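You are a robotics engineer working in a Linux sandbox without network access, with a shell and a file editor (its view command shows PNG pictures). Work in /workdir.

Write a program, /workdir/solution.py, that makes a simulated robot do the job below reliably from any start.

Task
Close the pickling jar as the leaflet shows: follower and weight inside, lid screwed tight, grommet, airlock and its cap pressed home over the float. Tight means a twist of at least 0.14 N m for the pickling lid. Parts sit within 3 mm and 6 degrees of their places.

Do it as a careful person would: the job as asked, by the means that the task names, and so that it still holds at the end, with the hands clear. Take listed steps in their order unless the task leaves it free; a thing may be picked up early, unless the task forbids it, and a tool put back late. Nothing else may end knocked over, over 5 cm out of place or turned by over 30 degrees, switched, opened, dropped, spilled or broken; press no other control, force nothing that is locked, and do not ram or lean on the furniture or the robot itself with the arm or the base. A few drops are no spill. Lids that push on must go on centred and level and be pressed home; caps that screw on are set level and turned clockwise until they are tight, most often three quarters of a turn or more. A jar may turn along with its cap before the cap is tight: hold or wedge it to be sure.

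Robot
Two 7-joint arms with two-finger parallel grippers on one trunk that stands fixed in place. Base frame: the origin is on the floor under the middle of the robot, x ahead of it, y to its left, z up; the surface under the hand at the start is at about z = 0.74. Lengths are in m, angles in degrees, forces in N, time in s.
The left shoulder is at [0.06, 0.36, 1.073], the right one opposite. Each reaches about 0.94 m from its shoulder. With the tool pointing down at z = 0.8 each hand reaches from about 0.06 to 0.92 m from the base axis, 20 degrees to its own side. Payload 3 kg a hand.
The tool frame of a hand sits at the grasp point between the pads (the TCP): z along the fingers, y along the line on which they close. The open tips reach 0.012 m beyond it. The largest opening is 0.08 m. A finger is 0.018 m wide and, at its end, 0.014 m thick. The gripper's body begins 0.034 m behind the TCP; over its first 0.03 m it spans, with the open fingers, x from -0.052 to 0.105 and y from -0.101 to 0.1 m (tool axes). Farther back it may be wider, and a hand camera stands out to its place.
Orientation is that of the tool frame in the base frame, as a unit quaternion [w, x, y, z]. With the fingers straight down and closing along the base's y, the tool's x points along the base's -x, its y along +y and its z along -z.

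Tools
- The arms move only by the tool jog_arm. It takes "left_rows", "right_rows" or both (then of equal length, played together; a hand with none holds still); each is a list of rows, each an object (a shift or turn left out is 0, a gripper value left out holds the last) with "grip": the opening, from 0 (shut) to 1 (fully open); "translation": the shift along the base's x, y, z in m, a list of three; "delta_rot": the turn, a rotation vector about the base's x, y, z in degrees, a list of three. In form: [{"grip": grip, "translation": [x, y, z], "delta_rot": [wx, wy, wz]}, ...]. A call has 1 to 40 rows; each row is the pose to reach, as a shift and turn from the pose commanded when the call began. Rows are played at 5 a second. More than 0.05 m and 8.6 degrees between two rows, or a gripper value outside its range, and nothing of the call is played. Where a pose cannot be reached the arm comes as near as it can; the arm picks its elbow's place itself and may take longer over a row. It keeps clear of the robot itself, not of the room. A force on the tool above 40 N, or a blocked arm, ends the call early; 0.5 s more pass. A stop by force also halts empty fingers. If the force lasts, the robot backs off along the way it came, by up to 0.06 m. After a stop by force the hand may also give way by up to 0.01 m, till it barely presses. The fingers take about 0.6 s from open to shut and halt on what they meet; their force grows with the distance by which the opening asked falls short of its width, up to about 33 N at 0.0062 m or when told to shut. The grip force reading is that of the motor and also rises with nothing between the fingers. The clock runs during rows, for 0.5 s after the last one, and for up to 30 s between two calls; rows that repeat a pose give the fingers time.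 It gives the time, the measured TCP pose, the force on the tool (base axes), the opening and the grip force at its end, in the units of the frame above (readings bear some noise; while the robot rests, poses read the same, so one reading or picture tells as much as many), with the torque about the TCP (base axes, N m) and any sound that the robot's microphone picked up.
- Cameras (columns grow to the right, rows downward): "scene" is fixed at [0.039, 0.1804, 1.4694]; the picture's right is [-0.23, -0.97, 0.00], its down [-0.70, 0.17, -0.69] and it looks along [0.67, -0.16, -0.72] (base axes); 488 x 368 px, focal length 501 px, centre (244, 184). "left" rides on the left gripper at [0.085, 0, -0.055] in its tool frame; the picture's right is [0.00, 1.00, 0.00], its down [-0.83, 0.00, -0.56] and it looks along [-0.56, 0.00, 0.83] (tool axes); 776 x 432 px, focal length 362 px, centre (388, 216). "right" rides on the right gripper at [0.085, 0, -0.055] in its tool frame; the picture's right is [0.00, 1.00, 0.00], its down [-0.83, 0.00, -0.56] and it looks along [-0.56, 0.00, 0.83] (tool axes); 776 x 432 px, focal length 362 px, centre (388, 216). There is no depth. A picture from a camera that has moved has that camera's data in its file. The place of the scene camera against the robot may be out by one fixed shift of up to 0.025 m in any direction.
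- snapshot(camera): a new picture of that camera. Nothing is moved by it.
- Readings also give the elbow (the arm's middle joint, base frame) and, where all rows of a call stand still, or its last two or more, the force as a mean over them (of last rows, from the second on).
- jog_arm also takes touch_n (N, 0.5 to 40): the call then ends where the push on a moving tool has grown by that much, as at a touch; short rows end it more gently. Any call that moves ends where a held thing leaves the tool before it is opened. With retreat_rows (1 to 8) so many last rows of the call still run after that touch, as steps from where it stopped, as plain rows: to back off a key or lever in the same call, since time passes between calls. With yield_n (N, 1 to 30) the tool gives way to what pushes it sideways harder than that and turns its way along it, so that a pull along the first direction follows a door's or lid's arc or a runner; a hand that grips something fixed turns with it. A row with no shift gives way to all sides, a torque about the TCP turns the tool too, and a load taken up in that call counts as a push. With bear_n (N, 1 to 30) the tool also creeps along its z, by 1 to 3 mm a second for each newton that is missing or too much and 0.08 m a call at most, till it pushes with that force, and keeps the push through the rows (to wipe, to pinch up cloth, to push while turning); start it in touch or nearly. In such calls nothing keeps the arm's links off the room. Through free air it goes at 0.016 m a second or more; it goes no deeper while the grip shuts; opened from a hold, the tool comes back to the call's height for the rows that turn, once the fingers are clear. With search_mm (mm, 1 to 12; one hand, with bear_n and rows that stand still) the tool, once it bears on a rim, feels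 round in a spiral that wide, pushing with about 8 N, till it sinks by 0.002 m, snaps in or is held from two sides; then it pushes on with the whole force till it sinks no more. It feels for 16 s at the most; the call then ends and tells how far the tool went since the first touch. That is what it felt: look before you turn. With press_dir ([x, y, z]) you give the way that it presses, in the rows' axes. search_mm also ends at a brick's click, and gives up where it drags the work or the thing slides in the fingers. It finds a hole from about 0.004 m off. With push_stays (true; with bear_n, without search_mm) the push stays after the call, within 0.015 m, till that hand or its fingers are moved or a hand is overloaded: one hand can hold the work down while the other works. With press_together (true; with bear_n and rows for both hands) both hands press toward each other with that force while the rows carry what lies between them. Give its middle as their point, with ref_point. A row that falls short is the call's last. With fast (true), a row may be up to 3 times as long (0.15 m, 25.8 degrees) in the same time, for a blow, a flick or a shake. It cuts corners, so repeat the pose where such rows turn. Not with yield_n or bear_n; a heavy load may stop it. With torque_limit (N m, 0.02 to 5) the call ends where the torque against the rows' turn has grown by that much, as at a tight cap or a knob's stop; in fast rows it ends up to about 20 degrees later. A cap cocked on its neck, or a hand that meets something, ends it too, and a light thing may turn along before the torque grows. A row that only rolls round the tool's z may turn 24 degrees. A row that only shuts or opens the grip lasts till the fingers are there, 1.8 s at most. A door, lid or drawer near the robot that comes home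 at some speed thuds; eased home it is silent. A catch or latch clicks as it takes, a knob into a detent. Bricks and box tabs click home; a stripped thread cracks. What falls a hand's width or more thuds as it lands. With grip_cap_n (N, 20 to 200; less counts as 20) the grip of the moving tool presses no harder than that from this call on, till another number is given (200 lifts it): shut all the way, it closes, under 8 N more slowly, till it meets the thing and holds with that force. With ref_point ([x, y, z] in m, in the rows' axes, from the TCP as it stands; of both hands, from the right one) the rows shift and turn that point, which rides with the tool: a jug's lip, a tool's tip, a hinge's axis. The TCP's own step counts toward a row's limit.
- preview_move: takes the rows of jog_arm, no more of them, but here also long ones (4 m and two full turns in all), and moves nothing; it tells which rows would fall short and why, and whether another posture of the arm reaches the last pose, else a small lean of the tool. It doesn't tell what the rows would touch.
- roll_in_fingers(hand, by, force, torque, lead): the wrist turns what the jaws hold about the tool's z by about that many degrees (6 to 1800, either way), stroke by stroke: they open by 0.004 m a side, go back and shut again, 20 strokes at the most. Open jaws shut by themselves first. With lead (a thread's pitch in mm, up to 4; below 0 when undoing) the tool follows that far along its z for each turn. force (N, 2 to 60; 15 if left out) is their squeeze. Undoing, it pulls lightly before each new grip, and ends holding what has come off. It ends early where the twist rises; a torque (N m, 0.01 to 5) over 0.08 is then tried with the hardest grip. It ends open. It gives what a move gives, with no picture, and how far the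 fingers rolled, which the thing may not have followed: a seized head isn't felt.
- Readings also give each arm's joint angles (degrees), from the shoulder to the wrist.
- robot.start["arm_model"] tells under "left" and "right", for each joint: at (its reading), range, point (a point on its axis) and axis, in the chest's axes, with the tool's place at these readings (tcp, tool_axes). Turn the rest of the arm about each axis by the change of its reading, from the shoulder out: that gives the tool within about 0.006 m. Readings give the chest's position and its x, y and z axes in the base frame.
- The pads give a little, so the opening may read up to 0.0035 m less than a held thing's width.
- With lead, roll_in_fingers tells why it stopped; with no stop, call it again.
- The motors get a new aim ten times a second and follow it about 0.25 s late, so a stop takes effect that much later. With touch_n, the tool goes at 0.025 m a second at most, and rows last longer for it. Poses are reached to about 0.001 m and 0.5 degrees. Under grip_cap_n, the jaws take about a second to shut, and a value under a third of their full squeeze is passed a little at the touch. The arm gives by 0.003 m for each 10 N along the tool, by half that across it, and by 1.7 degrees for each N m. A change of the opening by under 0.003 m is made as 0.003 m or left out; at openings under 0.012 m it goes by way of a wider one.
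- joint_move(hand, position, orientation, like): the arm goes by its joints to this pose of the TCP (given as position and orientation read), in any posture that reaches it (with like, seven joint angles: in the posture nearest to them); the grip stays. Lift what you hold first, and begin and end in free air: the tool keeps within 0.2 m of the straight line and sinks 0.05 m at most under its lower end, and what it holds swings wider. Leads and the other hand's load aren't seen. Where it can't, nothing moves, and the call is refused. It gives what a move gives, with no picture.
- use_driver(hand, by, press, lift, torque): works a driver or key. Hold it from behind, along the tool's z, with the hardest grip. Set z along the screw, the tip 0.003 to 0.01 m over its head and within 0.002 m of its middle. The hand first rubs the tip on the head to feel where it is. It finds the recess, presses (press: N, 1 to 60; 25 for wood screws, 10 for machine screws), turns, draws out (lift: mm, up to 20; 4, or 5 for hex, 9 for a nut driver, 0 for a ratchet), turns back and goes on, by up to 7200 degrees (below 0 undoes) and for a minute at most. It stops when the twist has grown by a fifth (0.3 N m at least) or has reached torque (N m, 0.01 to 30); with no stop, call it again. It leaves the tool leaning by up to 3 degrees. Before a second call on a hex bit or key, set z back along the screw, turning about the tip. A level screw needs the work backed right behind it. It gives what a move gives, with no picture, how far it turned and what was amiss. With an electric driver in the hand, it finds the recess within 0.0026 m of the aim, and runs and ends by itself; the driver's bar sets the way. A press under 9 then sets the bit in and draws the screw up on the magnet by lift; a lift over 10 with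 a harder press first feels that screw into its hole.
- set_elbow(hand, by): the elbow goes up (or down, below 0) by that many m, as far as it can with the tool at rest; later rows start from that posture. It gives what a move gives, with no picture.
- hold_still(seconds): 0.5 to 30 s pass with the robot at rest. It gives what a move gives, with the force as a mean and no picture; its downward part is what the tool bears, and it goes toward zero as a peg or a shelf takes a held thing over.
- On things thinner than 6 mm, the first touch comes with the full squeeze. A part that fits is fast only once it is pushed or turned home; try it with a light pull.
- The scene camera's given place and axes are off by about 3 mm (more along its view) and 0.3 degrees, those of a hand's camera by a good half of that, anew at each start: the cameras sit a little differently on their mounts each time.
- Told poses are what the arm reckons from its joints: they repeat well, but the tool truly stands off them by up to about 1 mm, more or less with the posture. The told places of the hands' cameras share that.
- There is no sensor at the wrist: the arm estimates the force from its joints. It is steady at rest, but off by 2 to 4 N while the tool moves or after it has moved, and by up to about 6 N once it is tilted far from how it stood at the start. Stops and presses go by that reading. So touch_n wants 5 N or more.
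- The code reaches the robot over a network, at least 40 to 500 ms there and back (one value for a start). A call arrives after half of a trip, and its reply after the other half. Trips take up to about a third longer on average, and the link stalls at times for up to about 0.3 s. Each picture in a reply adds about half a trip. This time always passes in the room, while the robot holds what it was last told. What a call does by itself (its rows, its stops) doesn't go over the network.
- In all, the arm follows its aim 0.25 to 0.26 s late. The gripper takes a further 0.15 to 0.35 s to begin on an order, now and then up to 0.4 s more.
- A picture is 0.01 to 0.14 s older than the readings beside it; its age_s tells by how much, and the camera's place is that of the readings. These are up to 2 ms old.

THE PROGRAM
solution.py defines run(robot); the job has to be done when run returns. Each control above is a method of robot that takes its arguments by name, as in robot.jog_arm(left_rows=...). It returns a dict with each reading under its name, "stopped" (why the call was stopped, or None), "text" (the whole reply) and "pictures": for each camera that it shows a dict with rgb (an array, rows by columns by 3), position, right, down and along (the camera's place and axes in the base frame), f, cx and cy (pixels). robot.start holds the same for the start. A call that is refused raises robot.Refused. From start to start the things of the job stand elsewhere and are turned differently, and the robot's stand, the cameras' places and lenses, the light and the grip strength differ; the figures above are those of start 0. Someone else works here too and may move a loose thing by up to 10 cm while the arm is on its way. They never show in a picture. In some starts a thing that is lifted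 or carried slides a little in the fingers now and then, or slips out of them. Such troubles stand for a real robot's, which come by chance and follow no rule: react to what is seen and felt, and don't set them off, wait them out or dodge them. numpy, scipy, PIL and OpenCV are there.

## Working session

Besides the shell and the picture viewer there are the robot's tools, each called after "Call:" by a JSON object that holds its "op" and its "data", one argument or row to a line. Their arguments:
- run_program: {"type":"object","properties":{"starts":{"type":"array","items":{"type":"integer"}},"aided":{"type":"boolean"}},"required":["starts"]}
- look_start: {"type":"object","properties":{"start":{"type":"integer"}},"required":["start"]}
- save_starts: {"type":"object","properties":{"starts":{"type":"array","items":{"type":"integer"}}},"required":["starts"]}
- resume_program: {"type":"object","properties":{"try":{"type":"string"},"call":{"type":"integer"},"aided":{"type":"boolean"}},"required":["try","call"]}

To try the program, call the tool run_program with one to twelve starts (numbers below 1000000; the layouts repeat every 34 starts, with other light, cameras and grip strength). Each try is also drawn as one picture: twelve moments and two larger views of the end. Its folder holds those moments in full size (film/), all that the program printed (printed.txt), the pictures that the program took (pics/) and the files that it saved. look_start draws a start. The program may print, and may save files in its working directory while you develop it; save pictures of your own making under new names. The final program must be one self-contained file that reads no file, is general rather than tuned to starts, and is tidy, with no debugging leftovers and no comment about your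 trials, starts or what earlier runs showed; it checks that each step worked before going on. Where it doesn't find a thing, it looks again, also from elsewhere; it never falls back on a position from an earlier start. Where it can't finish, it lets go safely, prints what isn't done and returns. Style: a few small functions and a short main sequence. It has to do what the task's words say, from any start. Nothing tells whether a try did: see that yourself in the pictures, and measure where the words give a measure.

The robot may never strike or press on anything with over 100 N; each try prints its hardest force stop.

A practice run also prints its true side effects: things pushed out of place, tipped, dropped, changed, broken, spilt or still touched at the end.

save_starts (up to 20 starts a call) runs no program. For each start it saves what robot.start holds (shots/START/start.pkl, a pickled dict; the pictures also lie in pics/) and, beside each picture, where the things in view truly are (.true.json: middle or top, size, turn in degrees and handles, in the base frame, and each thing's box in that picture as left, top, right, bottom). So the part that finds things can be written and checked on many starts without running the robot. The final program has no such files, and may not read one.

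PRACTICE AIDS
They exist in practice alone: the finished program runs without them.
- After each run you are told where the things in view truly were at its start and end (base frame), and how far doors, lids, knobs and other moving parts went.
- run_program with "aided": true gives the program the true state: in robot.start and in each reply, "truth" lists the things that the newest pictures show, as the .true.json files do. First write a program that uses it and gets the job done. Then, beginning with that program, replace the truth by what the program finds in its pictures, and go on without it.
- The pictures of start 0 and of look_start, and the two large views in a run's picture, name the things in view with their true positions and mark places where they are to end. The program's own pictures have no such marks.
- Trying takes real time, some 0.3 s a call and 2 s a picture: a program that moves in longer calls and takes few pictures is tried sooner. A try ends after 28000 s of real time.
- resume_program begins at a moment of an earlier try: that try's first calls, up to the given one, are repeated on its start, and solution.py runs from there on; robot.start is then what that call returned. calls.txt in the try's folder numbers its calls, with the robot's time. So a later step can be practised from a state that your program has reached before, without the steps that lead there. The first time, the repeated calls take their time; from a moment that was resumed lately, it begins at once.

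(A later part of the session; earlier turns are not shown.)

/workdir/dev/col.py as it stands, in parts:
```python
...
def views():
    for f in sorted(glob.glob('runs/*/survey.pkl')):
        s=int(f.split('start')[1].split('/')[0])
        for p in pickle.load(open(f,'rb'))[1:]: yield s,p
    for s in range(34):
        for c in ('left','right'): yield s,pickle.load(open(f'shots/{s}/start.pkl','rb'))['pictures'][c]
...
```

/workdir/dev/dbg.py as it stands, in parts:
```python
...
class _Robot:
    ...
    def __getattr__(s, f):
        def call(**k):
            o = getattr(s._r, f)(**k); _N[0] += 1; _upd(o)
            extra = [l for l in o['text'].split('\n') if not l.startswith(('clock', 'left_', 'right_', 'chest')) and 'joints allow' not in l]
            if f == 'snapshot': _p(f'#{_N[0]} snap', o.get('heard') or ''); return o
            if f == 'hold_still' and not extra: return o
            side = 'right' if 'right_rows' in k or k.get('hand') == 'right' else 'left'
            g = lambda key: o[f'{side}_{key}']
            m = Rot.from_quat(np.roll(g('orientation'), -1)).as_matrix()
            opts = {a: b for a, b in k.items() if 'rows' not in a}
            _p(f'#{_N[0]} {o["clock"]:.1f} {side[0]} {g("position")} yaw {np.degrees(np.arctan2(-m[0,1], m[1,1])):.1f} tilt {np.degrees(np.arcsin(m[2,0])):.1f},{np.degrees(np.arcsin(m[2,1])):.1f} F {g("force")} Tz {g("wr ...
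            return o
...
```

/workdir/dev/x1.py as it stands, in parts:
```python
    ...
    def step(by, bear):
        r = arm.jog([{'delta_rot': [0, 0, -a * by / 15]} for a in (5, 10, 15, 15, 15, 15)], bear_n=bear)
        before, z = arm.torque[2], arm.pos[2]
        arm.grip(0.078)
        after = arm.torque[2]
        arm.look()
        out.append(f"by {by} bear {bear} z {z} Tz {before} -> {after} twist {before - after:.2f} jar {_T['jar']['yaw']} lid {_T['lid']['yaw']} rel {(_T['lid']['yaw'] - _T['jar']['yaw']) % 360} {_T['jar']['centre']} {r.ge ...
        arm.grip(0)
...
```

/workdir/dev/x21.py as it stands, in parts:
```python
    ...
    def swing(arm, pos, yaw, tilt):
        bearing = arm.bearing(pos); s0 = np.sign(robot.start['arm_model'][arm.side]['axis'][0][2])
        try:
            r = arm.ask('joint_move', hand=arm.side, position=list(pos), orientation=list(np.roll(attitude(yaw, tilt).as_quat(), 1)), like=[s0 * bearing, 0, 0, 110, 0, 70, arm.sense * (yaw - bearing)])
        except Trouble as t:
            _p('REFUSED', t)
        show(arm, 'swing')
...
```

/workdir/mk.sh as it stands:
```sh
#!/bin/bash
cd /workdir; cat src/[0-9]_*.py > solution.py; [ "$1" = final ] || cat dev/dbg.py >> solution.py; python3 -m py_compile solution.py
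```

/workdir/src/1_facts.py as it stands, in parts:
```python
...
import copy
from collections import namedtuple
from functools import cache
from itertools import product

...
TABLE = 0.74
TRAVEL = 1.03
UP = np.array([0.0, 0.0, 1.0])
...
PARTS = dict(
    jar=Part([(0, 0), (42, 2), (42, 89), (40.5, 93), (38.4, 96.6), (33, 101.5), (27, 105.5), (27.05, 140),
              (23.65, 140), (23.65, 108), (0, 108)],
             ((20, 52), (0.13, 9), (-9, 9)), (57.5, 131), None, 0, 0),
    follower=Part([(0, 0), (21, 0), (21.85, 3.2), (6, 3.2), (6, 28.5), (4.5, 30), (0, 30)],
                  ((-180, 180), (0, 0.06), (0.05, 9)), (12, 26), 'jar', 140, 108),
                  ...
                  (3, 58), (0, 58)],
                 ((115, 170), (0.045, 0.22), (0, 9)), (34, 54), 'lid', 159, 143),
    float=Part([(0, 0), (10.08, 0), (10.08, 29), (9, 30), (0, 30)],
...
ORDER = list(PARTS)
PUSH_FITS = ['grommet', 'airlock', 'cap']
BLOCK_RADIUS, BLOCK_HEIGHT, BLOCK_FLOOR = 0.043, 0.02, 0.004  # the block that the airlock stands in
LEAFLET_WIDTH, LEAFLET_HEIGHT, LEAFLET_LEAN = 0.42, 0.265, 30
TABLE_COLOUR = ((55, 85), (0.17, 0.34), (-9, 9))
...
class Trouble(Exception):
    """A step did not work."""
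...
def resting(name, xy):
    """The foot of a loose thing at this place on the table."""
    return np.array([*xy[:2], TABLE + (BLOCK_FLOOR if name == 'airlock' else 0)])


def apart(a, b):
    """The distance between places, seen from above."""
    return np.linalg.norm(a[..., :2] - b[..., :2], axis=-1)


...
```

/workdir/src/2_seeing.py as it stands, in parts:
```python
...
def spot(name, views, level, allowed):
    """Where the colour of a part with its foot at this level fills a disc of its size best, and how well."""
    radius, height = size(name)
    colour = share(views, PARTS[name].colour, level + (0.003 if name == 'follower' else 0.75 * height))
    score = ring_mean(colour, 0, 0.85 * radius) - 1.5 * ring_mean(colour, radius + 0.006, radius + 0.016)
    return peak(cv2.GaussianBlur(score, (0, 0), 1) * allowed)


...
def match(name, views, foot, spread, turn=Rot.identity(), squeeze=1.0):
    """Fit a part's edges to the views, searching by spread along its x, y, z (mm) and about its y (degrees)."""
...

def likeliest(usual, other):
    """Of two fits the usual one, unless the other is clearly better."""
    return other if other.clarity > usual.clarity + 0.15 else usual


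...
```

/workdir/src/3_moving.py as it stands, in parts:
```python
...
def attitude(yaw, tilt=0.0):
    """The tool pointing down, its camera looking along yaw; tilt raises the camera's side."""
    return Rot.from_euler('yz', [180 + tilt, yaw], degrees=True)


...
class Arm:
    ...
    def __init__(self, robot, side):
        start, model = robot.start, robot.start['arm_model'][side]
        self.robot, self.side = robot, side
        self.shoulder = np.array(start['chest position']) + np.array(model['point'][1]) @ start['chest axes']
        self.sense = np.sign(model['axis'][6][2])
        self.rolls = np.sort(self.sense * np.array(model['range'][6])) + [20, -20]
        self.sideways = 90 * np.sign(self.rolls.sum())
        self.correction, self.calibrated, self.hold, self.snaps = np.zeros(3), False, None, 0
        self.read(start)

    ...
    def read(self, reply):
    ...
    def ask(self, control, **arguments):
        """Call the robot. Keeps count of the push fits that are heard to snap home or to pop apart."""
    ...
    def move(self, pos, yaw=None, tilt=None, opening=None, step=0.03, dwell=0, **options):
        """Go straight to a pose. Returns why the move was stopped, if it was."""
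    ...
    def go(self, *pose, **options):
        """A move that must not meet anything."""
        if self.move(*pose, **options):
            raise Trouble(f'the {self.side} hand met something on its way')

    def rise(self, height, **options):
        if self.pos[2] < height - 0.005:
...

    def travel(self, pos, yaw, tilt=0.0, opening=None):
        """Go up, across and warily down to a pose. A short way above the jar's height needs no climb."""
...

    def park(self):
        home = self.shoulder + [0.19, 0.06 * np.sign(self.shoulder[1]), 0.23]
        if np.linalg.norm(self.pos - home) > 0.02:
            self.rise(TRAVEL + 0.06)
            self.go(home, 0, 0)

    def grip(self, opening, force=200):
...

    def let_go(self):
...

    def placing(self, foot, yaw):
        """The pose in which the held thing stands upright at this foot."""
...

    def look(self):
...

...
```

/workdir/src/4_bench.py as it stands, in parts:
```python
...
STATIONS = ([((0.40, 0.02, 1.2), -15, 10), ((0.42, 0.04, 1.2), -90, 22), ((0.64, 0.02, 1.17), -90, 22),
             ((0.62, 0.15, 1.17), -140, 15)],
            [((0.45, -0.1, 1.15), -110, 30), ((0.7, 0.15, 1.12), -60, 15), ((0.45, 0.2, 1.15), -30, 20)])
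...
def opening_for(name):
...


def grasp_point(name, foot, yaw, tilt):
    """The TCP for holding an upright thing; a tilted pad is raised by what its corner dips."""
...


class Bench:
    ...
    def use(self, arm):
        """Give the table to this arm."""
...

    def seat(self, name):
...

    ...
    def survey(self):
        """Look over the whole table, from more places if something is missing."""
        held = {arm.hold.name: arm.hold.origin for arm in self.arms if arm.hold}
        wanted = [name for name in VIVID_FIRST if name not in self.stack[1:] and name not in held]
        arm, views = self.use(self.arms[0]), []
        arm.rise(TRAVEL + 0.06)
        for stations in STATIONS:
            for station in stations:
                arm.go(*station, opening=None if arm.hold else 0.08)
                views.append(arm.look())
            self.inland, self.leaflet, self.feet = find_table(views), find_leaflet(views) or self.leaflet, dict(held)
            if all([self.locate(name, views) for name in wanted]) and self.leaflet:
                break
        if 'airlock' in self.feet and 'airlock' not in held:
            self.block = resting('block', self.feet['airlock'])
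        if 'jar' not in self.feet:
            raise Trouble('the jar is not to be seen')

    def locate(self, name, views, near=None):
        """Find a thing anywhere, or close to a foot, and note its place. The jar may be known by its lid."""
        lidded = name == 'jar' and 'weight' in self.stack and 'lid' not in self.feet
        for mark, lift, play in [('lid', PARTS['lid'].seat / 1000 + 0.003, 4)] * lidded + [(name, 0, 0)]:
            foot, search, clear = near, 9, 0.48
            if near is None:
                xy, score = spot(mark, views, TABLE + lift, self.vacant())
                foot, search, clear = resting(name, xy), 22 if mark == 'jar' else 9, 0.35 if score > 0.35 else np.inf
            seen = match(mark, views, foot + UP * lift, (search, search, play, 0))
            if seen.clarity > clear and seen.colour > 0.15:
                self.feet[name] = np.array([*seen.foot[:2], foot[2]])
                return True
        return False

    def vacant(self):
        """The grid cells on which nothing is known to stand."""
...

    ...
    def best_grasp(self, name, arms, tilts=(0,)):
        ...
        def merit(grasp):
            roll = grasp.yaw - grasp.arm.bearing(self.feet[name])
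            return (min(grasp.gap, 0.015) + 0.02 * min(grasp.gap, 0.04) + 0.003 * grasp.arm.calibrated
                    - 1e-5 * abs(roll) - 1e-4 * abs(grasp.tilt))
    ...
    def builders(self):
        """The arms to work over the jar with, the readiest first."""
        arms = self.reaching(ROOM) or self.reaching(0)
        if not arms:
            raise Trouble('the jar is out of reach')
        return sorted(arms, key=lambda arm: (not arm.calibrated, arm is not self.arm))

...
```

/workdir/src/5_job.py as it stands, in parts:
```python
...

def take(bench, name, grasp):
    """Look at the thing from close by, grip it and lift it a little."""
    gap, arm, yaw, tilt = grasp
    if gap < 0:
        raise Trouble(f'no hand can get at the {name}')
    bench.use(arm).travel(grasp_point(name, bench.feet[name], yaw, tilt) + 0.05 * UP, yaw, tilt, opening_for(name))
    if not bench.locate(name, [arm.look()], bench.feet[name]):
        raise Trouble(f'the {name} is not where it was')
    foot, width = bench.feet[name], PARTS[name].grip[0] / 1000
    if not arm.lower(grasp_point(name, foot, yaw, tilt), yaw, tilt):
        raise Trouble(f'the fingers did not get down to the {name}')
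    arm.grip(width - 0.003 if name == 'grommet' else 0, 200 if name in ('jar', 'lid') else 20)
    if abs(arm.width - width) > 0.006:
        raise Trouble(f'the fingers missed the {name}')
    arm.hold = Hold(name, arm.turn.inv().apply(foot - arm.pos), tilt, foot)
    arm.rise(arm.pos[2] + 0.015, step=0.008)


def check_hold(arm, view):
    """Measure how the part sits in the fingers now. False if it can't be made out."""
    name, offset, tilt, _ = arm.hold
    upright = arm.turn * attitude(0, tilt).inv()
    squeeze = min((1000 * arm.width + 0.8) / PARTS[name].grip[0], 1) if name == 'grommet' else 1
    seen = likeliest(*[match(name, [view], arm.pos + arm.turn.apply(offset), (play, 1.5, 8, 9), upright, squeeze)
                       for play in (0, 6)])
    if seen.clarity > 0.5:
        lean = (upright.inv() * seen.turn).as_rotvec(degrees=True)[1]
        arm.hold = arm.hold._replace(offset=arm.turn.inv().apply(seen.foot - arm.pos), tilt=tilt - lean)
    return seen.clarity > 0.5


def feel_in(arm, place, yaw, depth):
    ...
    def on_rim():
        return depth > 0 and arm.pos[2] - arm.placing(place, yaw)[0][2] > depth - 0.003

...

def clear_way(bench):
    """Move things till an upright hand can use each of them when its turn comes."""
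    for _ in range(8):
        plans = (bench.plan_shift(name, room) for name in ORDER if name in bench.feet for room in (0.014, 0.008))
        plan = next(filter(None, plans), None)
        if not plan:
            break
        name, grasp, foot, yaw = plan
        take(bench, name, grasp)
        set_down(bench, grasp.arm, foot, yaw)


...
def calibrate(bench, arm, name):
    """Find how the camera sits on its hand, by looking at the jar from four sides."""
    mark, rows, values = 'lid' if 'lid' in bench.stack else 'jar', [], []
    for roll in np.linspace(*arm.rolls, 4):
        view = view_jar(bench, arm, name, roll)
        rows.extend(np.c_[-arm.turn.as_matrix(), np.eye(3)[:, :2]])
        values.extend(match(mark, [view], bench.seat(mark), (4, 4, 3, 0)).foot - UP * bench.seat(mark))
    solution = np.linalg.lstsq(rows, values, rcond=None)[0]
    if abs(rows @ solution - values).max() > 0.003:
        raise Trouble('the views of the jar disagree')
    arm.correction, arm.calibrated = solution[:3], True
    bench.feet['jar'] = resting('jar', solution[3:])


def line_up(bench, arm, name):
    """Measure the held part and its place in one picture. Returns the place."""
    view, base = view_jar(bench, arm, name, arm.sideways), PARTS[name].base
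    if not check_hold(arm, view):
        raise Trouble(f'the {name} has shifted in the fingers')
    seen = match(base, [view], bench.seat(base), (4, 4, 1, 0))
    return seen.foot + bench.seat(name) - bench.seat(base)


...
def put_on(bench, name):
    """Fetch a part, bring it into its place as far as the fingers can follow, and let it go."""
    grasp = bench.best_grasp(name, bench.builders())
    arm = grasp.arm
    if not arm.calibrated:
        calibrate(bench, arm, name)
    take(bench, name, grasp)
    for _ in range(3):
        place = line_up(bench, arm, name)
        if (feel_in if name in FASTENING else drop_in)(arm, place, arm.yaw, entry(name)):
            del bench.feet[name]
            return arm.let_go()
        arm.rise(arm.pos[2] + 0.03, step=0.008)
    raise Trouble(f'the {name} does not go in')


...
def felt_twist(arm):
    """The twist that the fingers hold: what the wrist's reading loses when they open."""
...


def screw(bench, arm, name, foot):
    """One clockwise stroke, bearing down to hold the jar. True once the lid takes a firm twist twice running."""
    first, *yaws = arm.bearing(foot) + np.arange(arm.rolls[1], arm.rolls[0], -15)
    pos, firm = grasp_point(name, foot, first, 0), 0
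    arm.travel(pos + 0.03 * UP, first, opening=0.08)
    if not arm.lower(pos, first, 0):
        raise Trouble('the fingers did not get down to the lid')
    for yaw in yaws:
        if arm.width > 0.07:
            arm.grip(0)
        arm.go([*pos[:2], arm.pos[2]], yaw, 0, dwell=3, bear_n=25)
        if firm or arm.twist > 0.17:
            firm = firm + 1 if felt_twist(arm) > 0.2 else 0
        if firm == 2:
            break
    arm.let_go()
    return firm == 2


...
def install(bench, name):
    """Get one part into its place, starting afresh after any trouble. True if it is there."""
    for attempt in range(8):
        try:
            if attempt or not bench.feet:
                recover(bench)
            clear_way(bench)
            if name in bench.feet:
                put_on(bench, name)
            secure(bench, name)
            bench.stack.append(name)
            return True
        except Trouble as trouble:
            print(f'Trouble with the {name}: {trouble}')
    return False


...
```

```bash
cd /workdir; python3 - <<'P'
def sub(f, a, b):
    s = open(f).read()
    assert s.count(a) == 1, (f, a, s.count(a))
    open(f, 'w').write(s.replace(a, b))
F, S, M, B, J = ['src/' + n for n in ('1_facts.py', '2_seeing.py', '3_moving.py', '4_bench.py', '5_job.py')]
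sub(F, "(34, 54), 'lid', 159, 143)", "(34, 54), 'grommet', 159, 143)")
sub(F, "PUSH_FITS = ['grommet', 'airlock', 'cap']\n", "PUSH_FITS = ['grommet', 'airlock', 'cap']\nPITCH = 0.0042  # of the lid's thread\n")
sub(S, '''def likeliest(usual, other):
    """Of two fits the usual one, unless the other is clearly better."""
    return other if other.clarity > usual.clarity + 0.15 else usual
''', '''def likeliest(usual, *others):
    """Of several fits the usual one, unless another is clearly better."""
    return max(usual, *others, key=lambda fit: fit.clarity + 0.25 * (fit is usual)) if others else usual
''')
# posture
sub(M, '''        self.sense = np.sign(model['axis'][6][2])
''', '''        self.pan, self.sense = np.sign([model['axis'][joint][2] for joint in (0, 6)])
''')
sub(M, '''    def park(self):
        home = self.shoulder + [0.19, 0.06 * np.sign(self.shoulder[1]), 0.23]
        if np.linalg.norm(self.pos - home) > 0.02:
            self.rise(TRAVEL + 0.06)
            self.go(home, 0, 0)
''', '''    def swing(self, pos, yaw, tilt=0.0):
        """Go high over the table by the joints, which also raises an elbow that has crept aside."""
        self.rise(TRAVEL + 0.06)
        bearing, orientation = self.bearing(pos), np.roll(attitude(yaw, tilt).as_quat(), 1)
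        with suppress(Trouble):
            self.ask('joint_move', hand=self.side, position=list(pos), orientation=list(orientation),
                     like=[self.pan * bearing, 0, 0, 110, 0, 70, self.sense * (yaw - bearing)])
        if np.linalg.norm(self.pos - pos) > 0.01:
            self.go(pos, yaw, tilt)

    def face(self, point, yaw):
        """Swing toward a point, staying well within reach."""
        way = (point - self.shoulder) * [1, 1, 0]
        self.swing(self.shoulder + way * min(1, 0.55 / np.linalg.norm(way)) + 0.02 * UP, yaw)

    def park(self):
        home = self.shoulder + [0.19, 0.06 * np.sign(self.shoulder[1]), 0.23]
        if np.linalg.norm(self.pos - home) > 0.02:
            self.swing(home, 0)
''')
sub(F, "from collections import namedtuple\n", "from collections import namedtuple\nfrom contextlib import suppress\n")
sub(B, '''        arm.rise(TRAVEL + 0.06)
        for stations in STATIONS:
            for station in stations:
                arm.go(*station, opening=None if arm.hold else 0.08)
                views.append(arm.look())
''', '''        if not arm.hold:
            arm.grip(0.08)
        for stations in STATIONS:
            for station in stations:
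                arm.swing(*station)
                views.append(arm.look())
''')
sub(B, '''        lidded = name == 'jar' and 'weight' in self.stack and 'lid' not in self.feet
        for mark, lift, play in [('lid', PARTS['lid'].seat / 1000 + 0.003, 4)] * lidded + [(name, 0, 0)]:
            foot, search, clear = near, 9, 0.48
            if near is None:
                xy, score = spot(mark, views, TABLE + lift, self.vacant())
                foot, search, clear = resting(name, xy), 22 if mark == 'jar' else 9, 0.35 if score > 0.35 else np.inf
            seen = match(mark, views, foot + UP * lift, (search, search, play, 0))
            if seen.clarity > clear and seen.colour > 0.15:
''', '''        marks = [(name, 0, 0)]
        if name == 'jar' and 'weight' in self.stack and 'lid' not in self.feet:
            play = 0 if 'lid' in self.stack else 6
            marks.insert(0, ('lid', (PARTS['lid'].seat + play / 2) / 1000, play))
        for mark, lift, play in marks:
            foot, search, needed = near, 12, 0.62
            if near is None:
                xy, score = spot(mark, views, TABLE + lift, self.vacant())
                foot, search, needed = resting(name, xy), 22 if mark == 'jar' else 9, 0.42 if score > 0.35 else np.inf
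            seen = match(mark, views, foot + UP * lift, (search, search, play, 0))
            if seen.clarity + 0.4 * seen.colour > needed and seen.clarity > 0.33 and seen.colour > 0.1:
''')
sub(B, "0.003 * grasp.arm.calibrated", "0.003 * (grasp.arm is self.arm)")
sub(B, "return sorted(arms, key=lambda arm: (not arm.calibrated, arm is not self.arm))", "return sorted(arms, key=lambda arm: arm is not self.arm)")
sub(B, "The arms to work over the jar with, the readiest first.", "The arms to work over the jar with, that in use first.")
sub(J, '''    bench.use(arm).travel(grasp_point(name, bench.feet[name], yaw, tilt) + 0.05 * UP, yaw, tilt, opening_for(name))
''', '''    if apart(bench.use(arm).pos, bench.feet[name]) > 0.05:
        arm.face(bench.feet[name], yaw)
    arm.travel(grasp_point(name, bench.feet[name], yaw, tilt) + 0.05 * UP, yaw, tilt, opening_for(name))
''')
sub(J, '''    squeeze = min((1000 * arm.width + 0.8) / PARTS[name].grip[0], 1) if name == 'grommet' else 1
    seen = likeliest(*[match(name, [view], arm.pos + arm.turn.apply(offset), (play, 1.5, 8, 9), upright, squeeze)
                       for play in (0, 6)])
''', '''    soft = name == 'grommet'
    squeeze = min((1000 * arm.width + 0.8) / PARTS[name].grip[0], 1) if soft else 1
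    seen = likeliest(*[match(name, [view], arm.pos + arm.turn.apply(offset), (play, 1.5, 8, 9), upright, squeeze)
                       for play in ((0, 6) if soft else (6,))])
''')
sub(J, "arm.placing(place, yaw)[0][2] > depth - 0.003", "arm.placing(place, yaw)[0][2] > 0.35 * depth")
sub(J, '''    mark, rows, values = 'lid' if 'lid' in bench.stack else 'jar', [], []
''', '''    mark, rows, values = [part for part in ('jar', 'lid', 'airlock') if part in bench.stack][-1], [], []
''')
sub(J, '''    seen = match(base, [view], bench.seat(base), (4, 4, 1, 0))
''', '''    seen = match(base, [view], bench.seat(base), (4, 4, 0, 0))
    if seen.clarity < 0.5:
        raise Trouble(f'the {base} is not to be seen')
''')
sub(J, '''    if not arm.calibrated:
        calibrate(bench, arm, name)
    take(bench, name, grasp)
''', '''    take(bench, name, grasp)
''')
sub(J, '''            clear_way(bench)
            if name in bench.feet:
''', '''            clear_way(bench)
            for arm in reversed(bench.builders()):
                if not arm.calibrated:
                    calibrate(bench, arm, name)
            if name in bench.feet:
''')
sub(J, "for attempt in range(8):", "for attempt in range(6):")
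sub(J, '''    """One clockwise stroke, bearing down to hold the jar. True once the lid takes a firm twist twice running."""
    first, *yaws = arm.bearing(foot) + np.arange(arm.rolls[1], arm.rolls[0], -15)
    pos, firm = grasp_point(name, foot, first, 0), 0
''', '''    """One clockwise stroke, bearing down to hold the jar. True once the lid takes a firm twist step after step."""
    first, *yaws = arm.bearing(foot) + np.arange(arm.rolls[1], arm.rolls[0], -15)
    pos, loose = grasp_point(name, foot, first, 0), 360 * (foot[2] - bench.seat(name)[2] - 0.0007) / PITCH
    twists = []
''')
sub(J, '''        arm.go([*pos[:2], arm.pos[2]], yaw, 0, dwell=3, bear_n=25)
        if firm or arm.twist > 0.17:
            firm = firm + 1 if felt_twist(arm) > 0.2 else 0
        if firm == 2:
            break
    arm.let_go()
    return firm == 2
''', '''        arm.go(arm.pos, yaw, 0, dwell=3, bear_n=25)
        if first - yaw > loose:
            twists.append(felt_twist(arm))
        if sum(twists[-3:]) > 0.6:
            break
    arm.let_go()
    return sum(twists[-3:]) > 0.6
''')
s = open('dev/dbg.py').read()
s = s.replace("opts = {a: b for a, b in k.items() if 'rows' not in a}", "opts = {a: b for a, b in k.items() if 'rows' not in a} if f != 'joint_move' else 'SWING'")
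open('dev/dbg.py', 'w').write(s)
P
./mk.sh; cat dev/brief.sh
```

```text
#!/bin/bash
# brief.sh run [from-pattern]
grep -E "^>>|^!!|PRINT|match|twist|correction|stopped|heard|reach|END|Traceback|Error|sank|went" $1/log.txt | sed -E 's/\{.*\} //; s/ stopped in row ([0-9]+) \((left|right) hand\): the force on the tool changed.*/ TOUCH/; s/ +/ /g; s/truth err/err/' | cut -c1-${W:-170}
```

```bash
cd /workdir; python3 - <<'P'
def sub(f, a, b):
    s = open(f).read()
    assert s.count(a) == 1, (f, a, s.count(a))
    open(f, 'w').write(s.replace(a, b))
F, S, M, B, J = ['src/' + n for n in ('1_facts.py', '2_seeing.py', '3_moving.py', '4_bench.py', '5_job.py')]
sub(M, '''        with suppress(Trouble):
            self.ask('joint_move', hand=self.side, position=list(pos), orientation=list(orientation),
                     like=[self.pan * bearing, 0, 0, 110, 0, 70, self.sense * (yaw - bearing)])
        if np.linalg.norm(self.pos - pos) > 0.01:
            self.go(pos, yaw, tilt)
''', '''        try:
            stopped = self.ask('joint_move', hand=self.side, position=list(pos), orientation=list(orientation),
                               like=[self.pan * bearing, 0, 0, 110, 0, 70, self.sense * (yaw - bearing)])['stopped']
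        except Trouble:
            stopped = self.move(pos, yaw, tilt)
        if stopped:
            raise Trouble(f'the {self.side} hand met something on its way')
''')
sub(F, "from contextlib import suppress\n", "")
sub(B, '''        if not arm.hold:
            arm.grip(0.08)
''', '''        arm.rise(TRAVEL)
        if not arm.hold:
            arm.grip(0.08)
''')
P
./mk.sh
```

```text
(no output)
```

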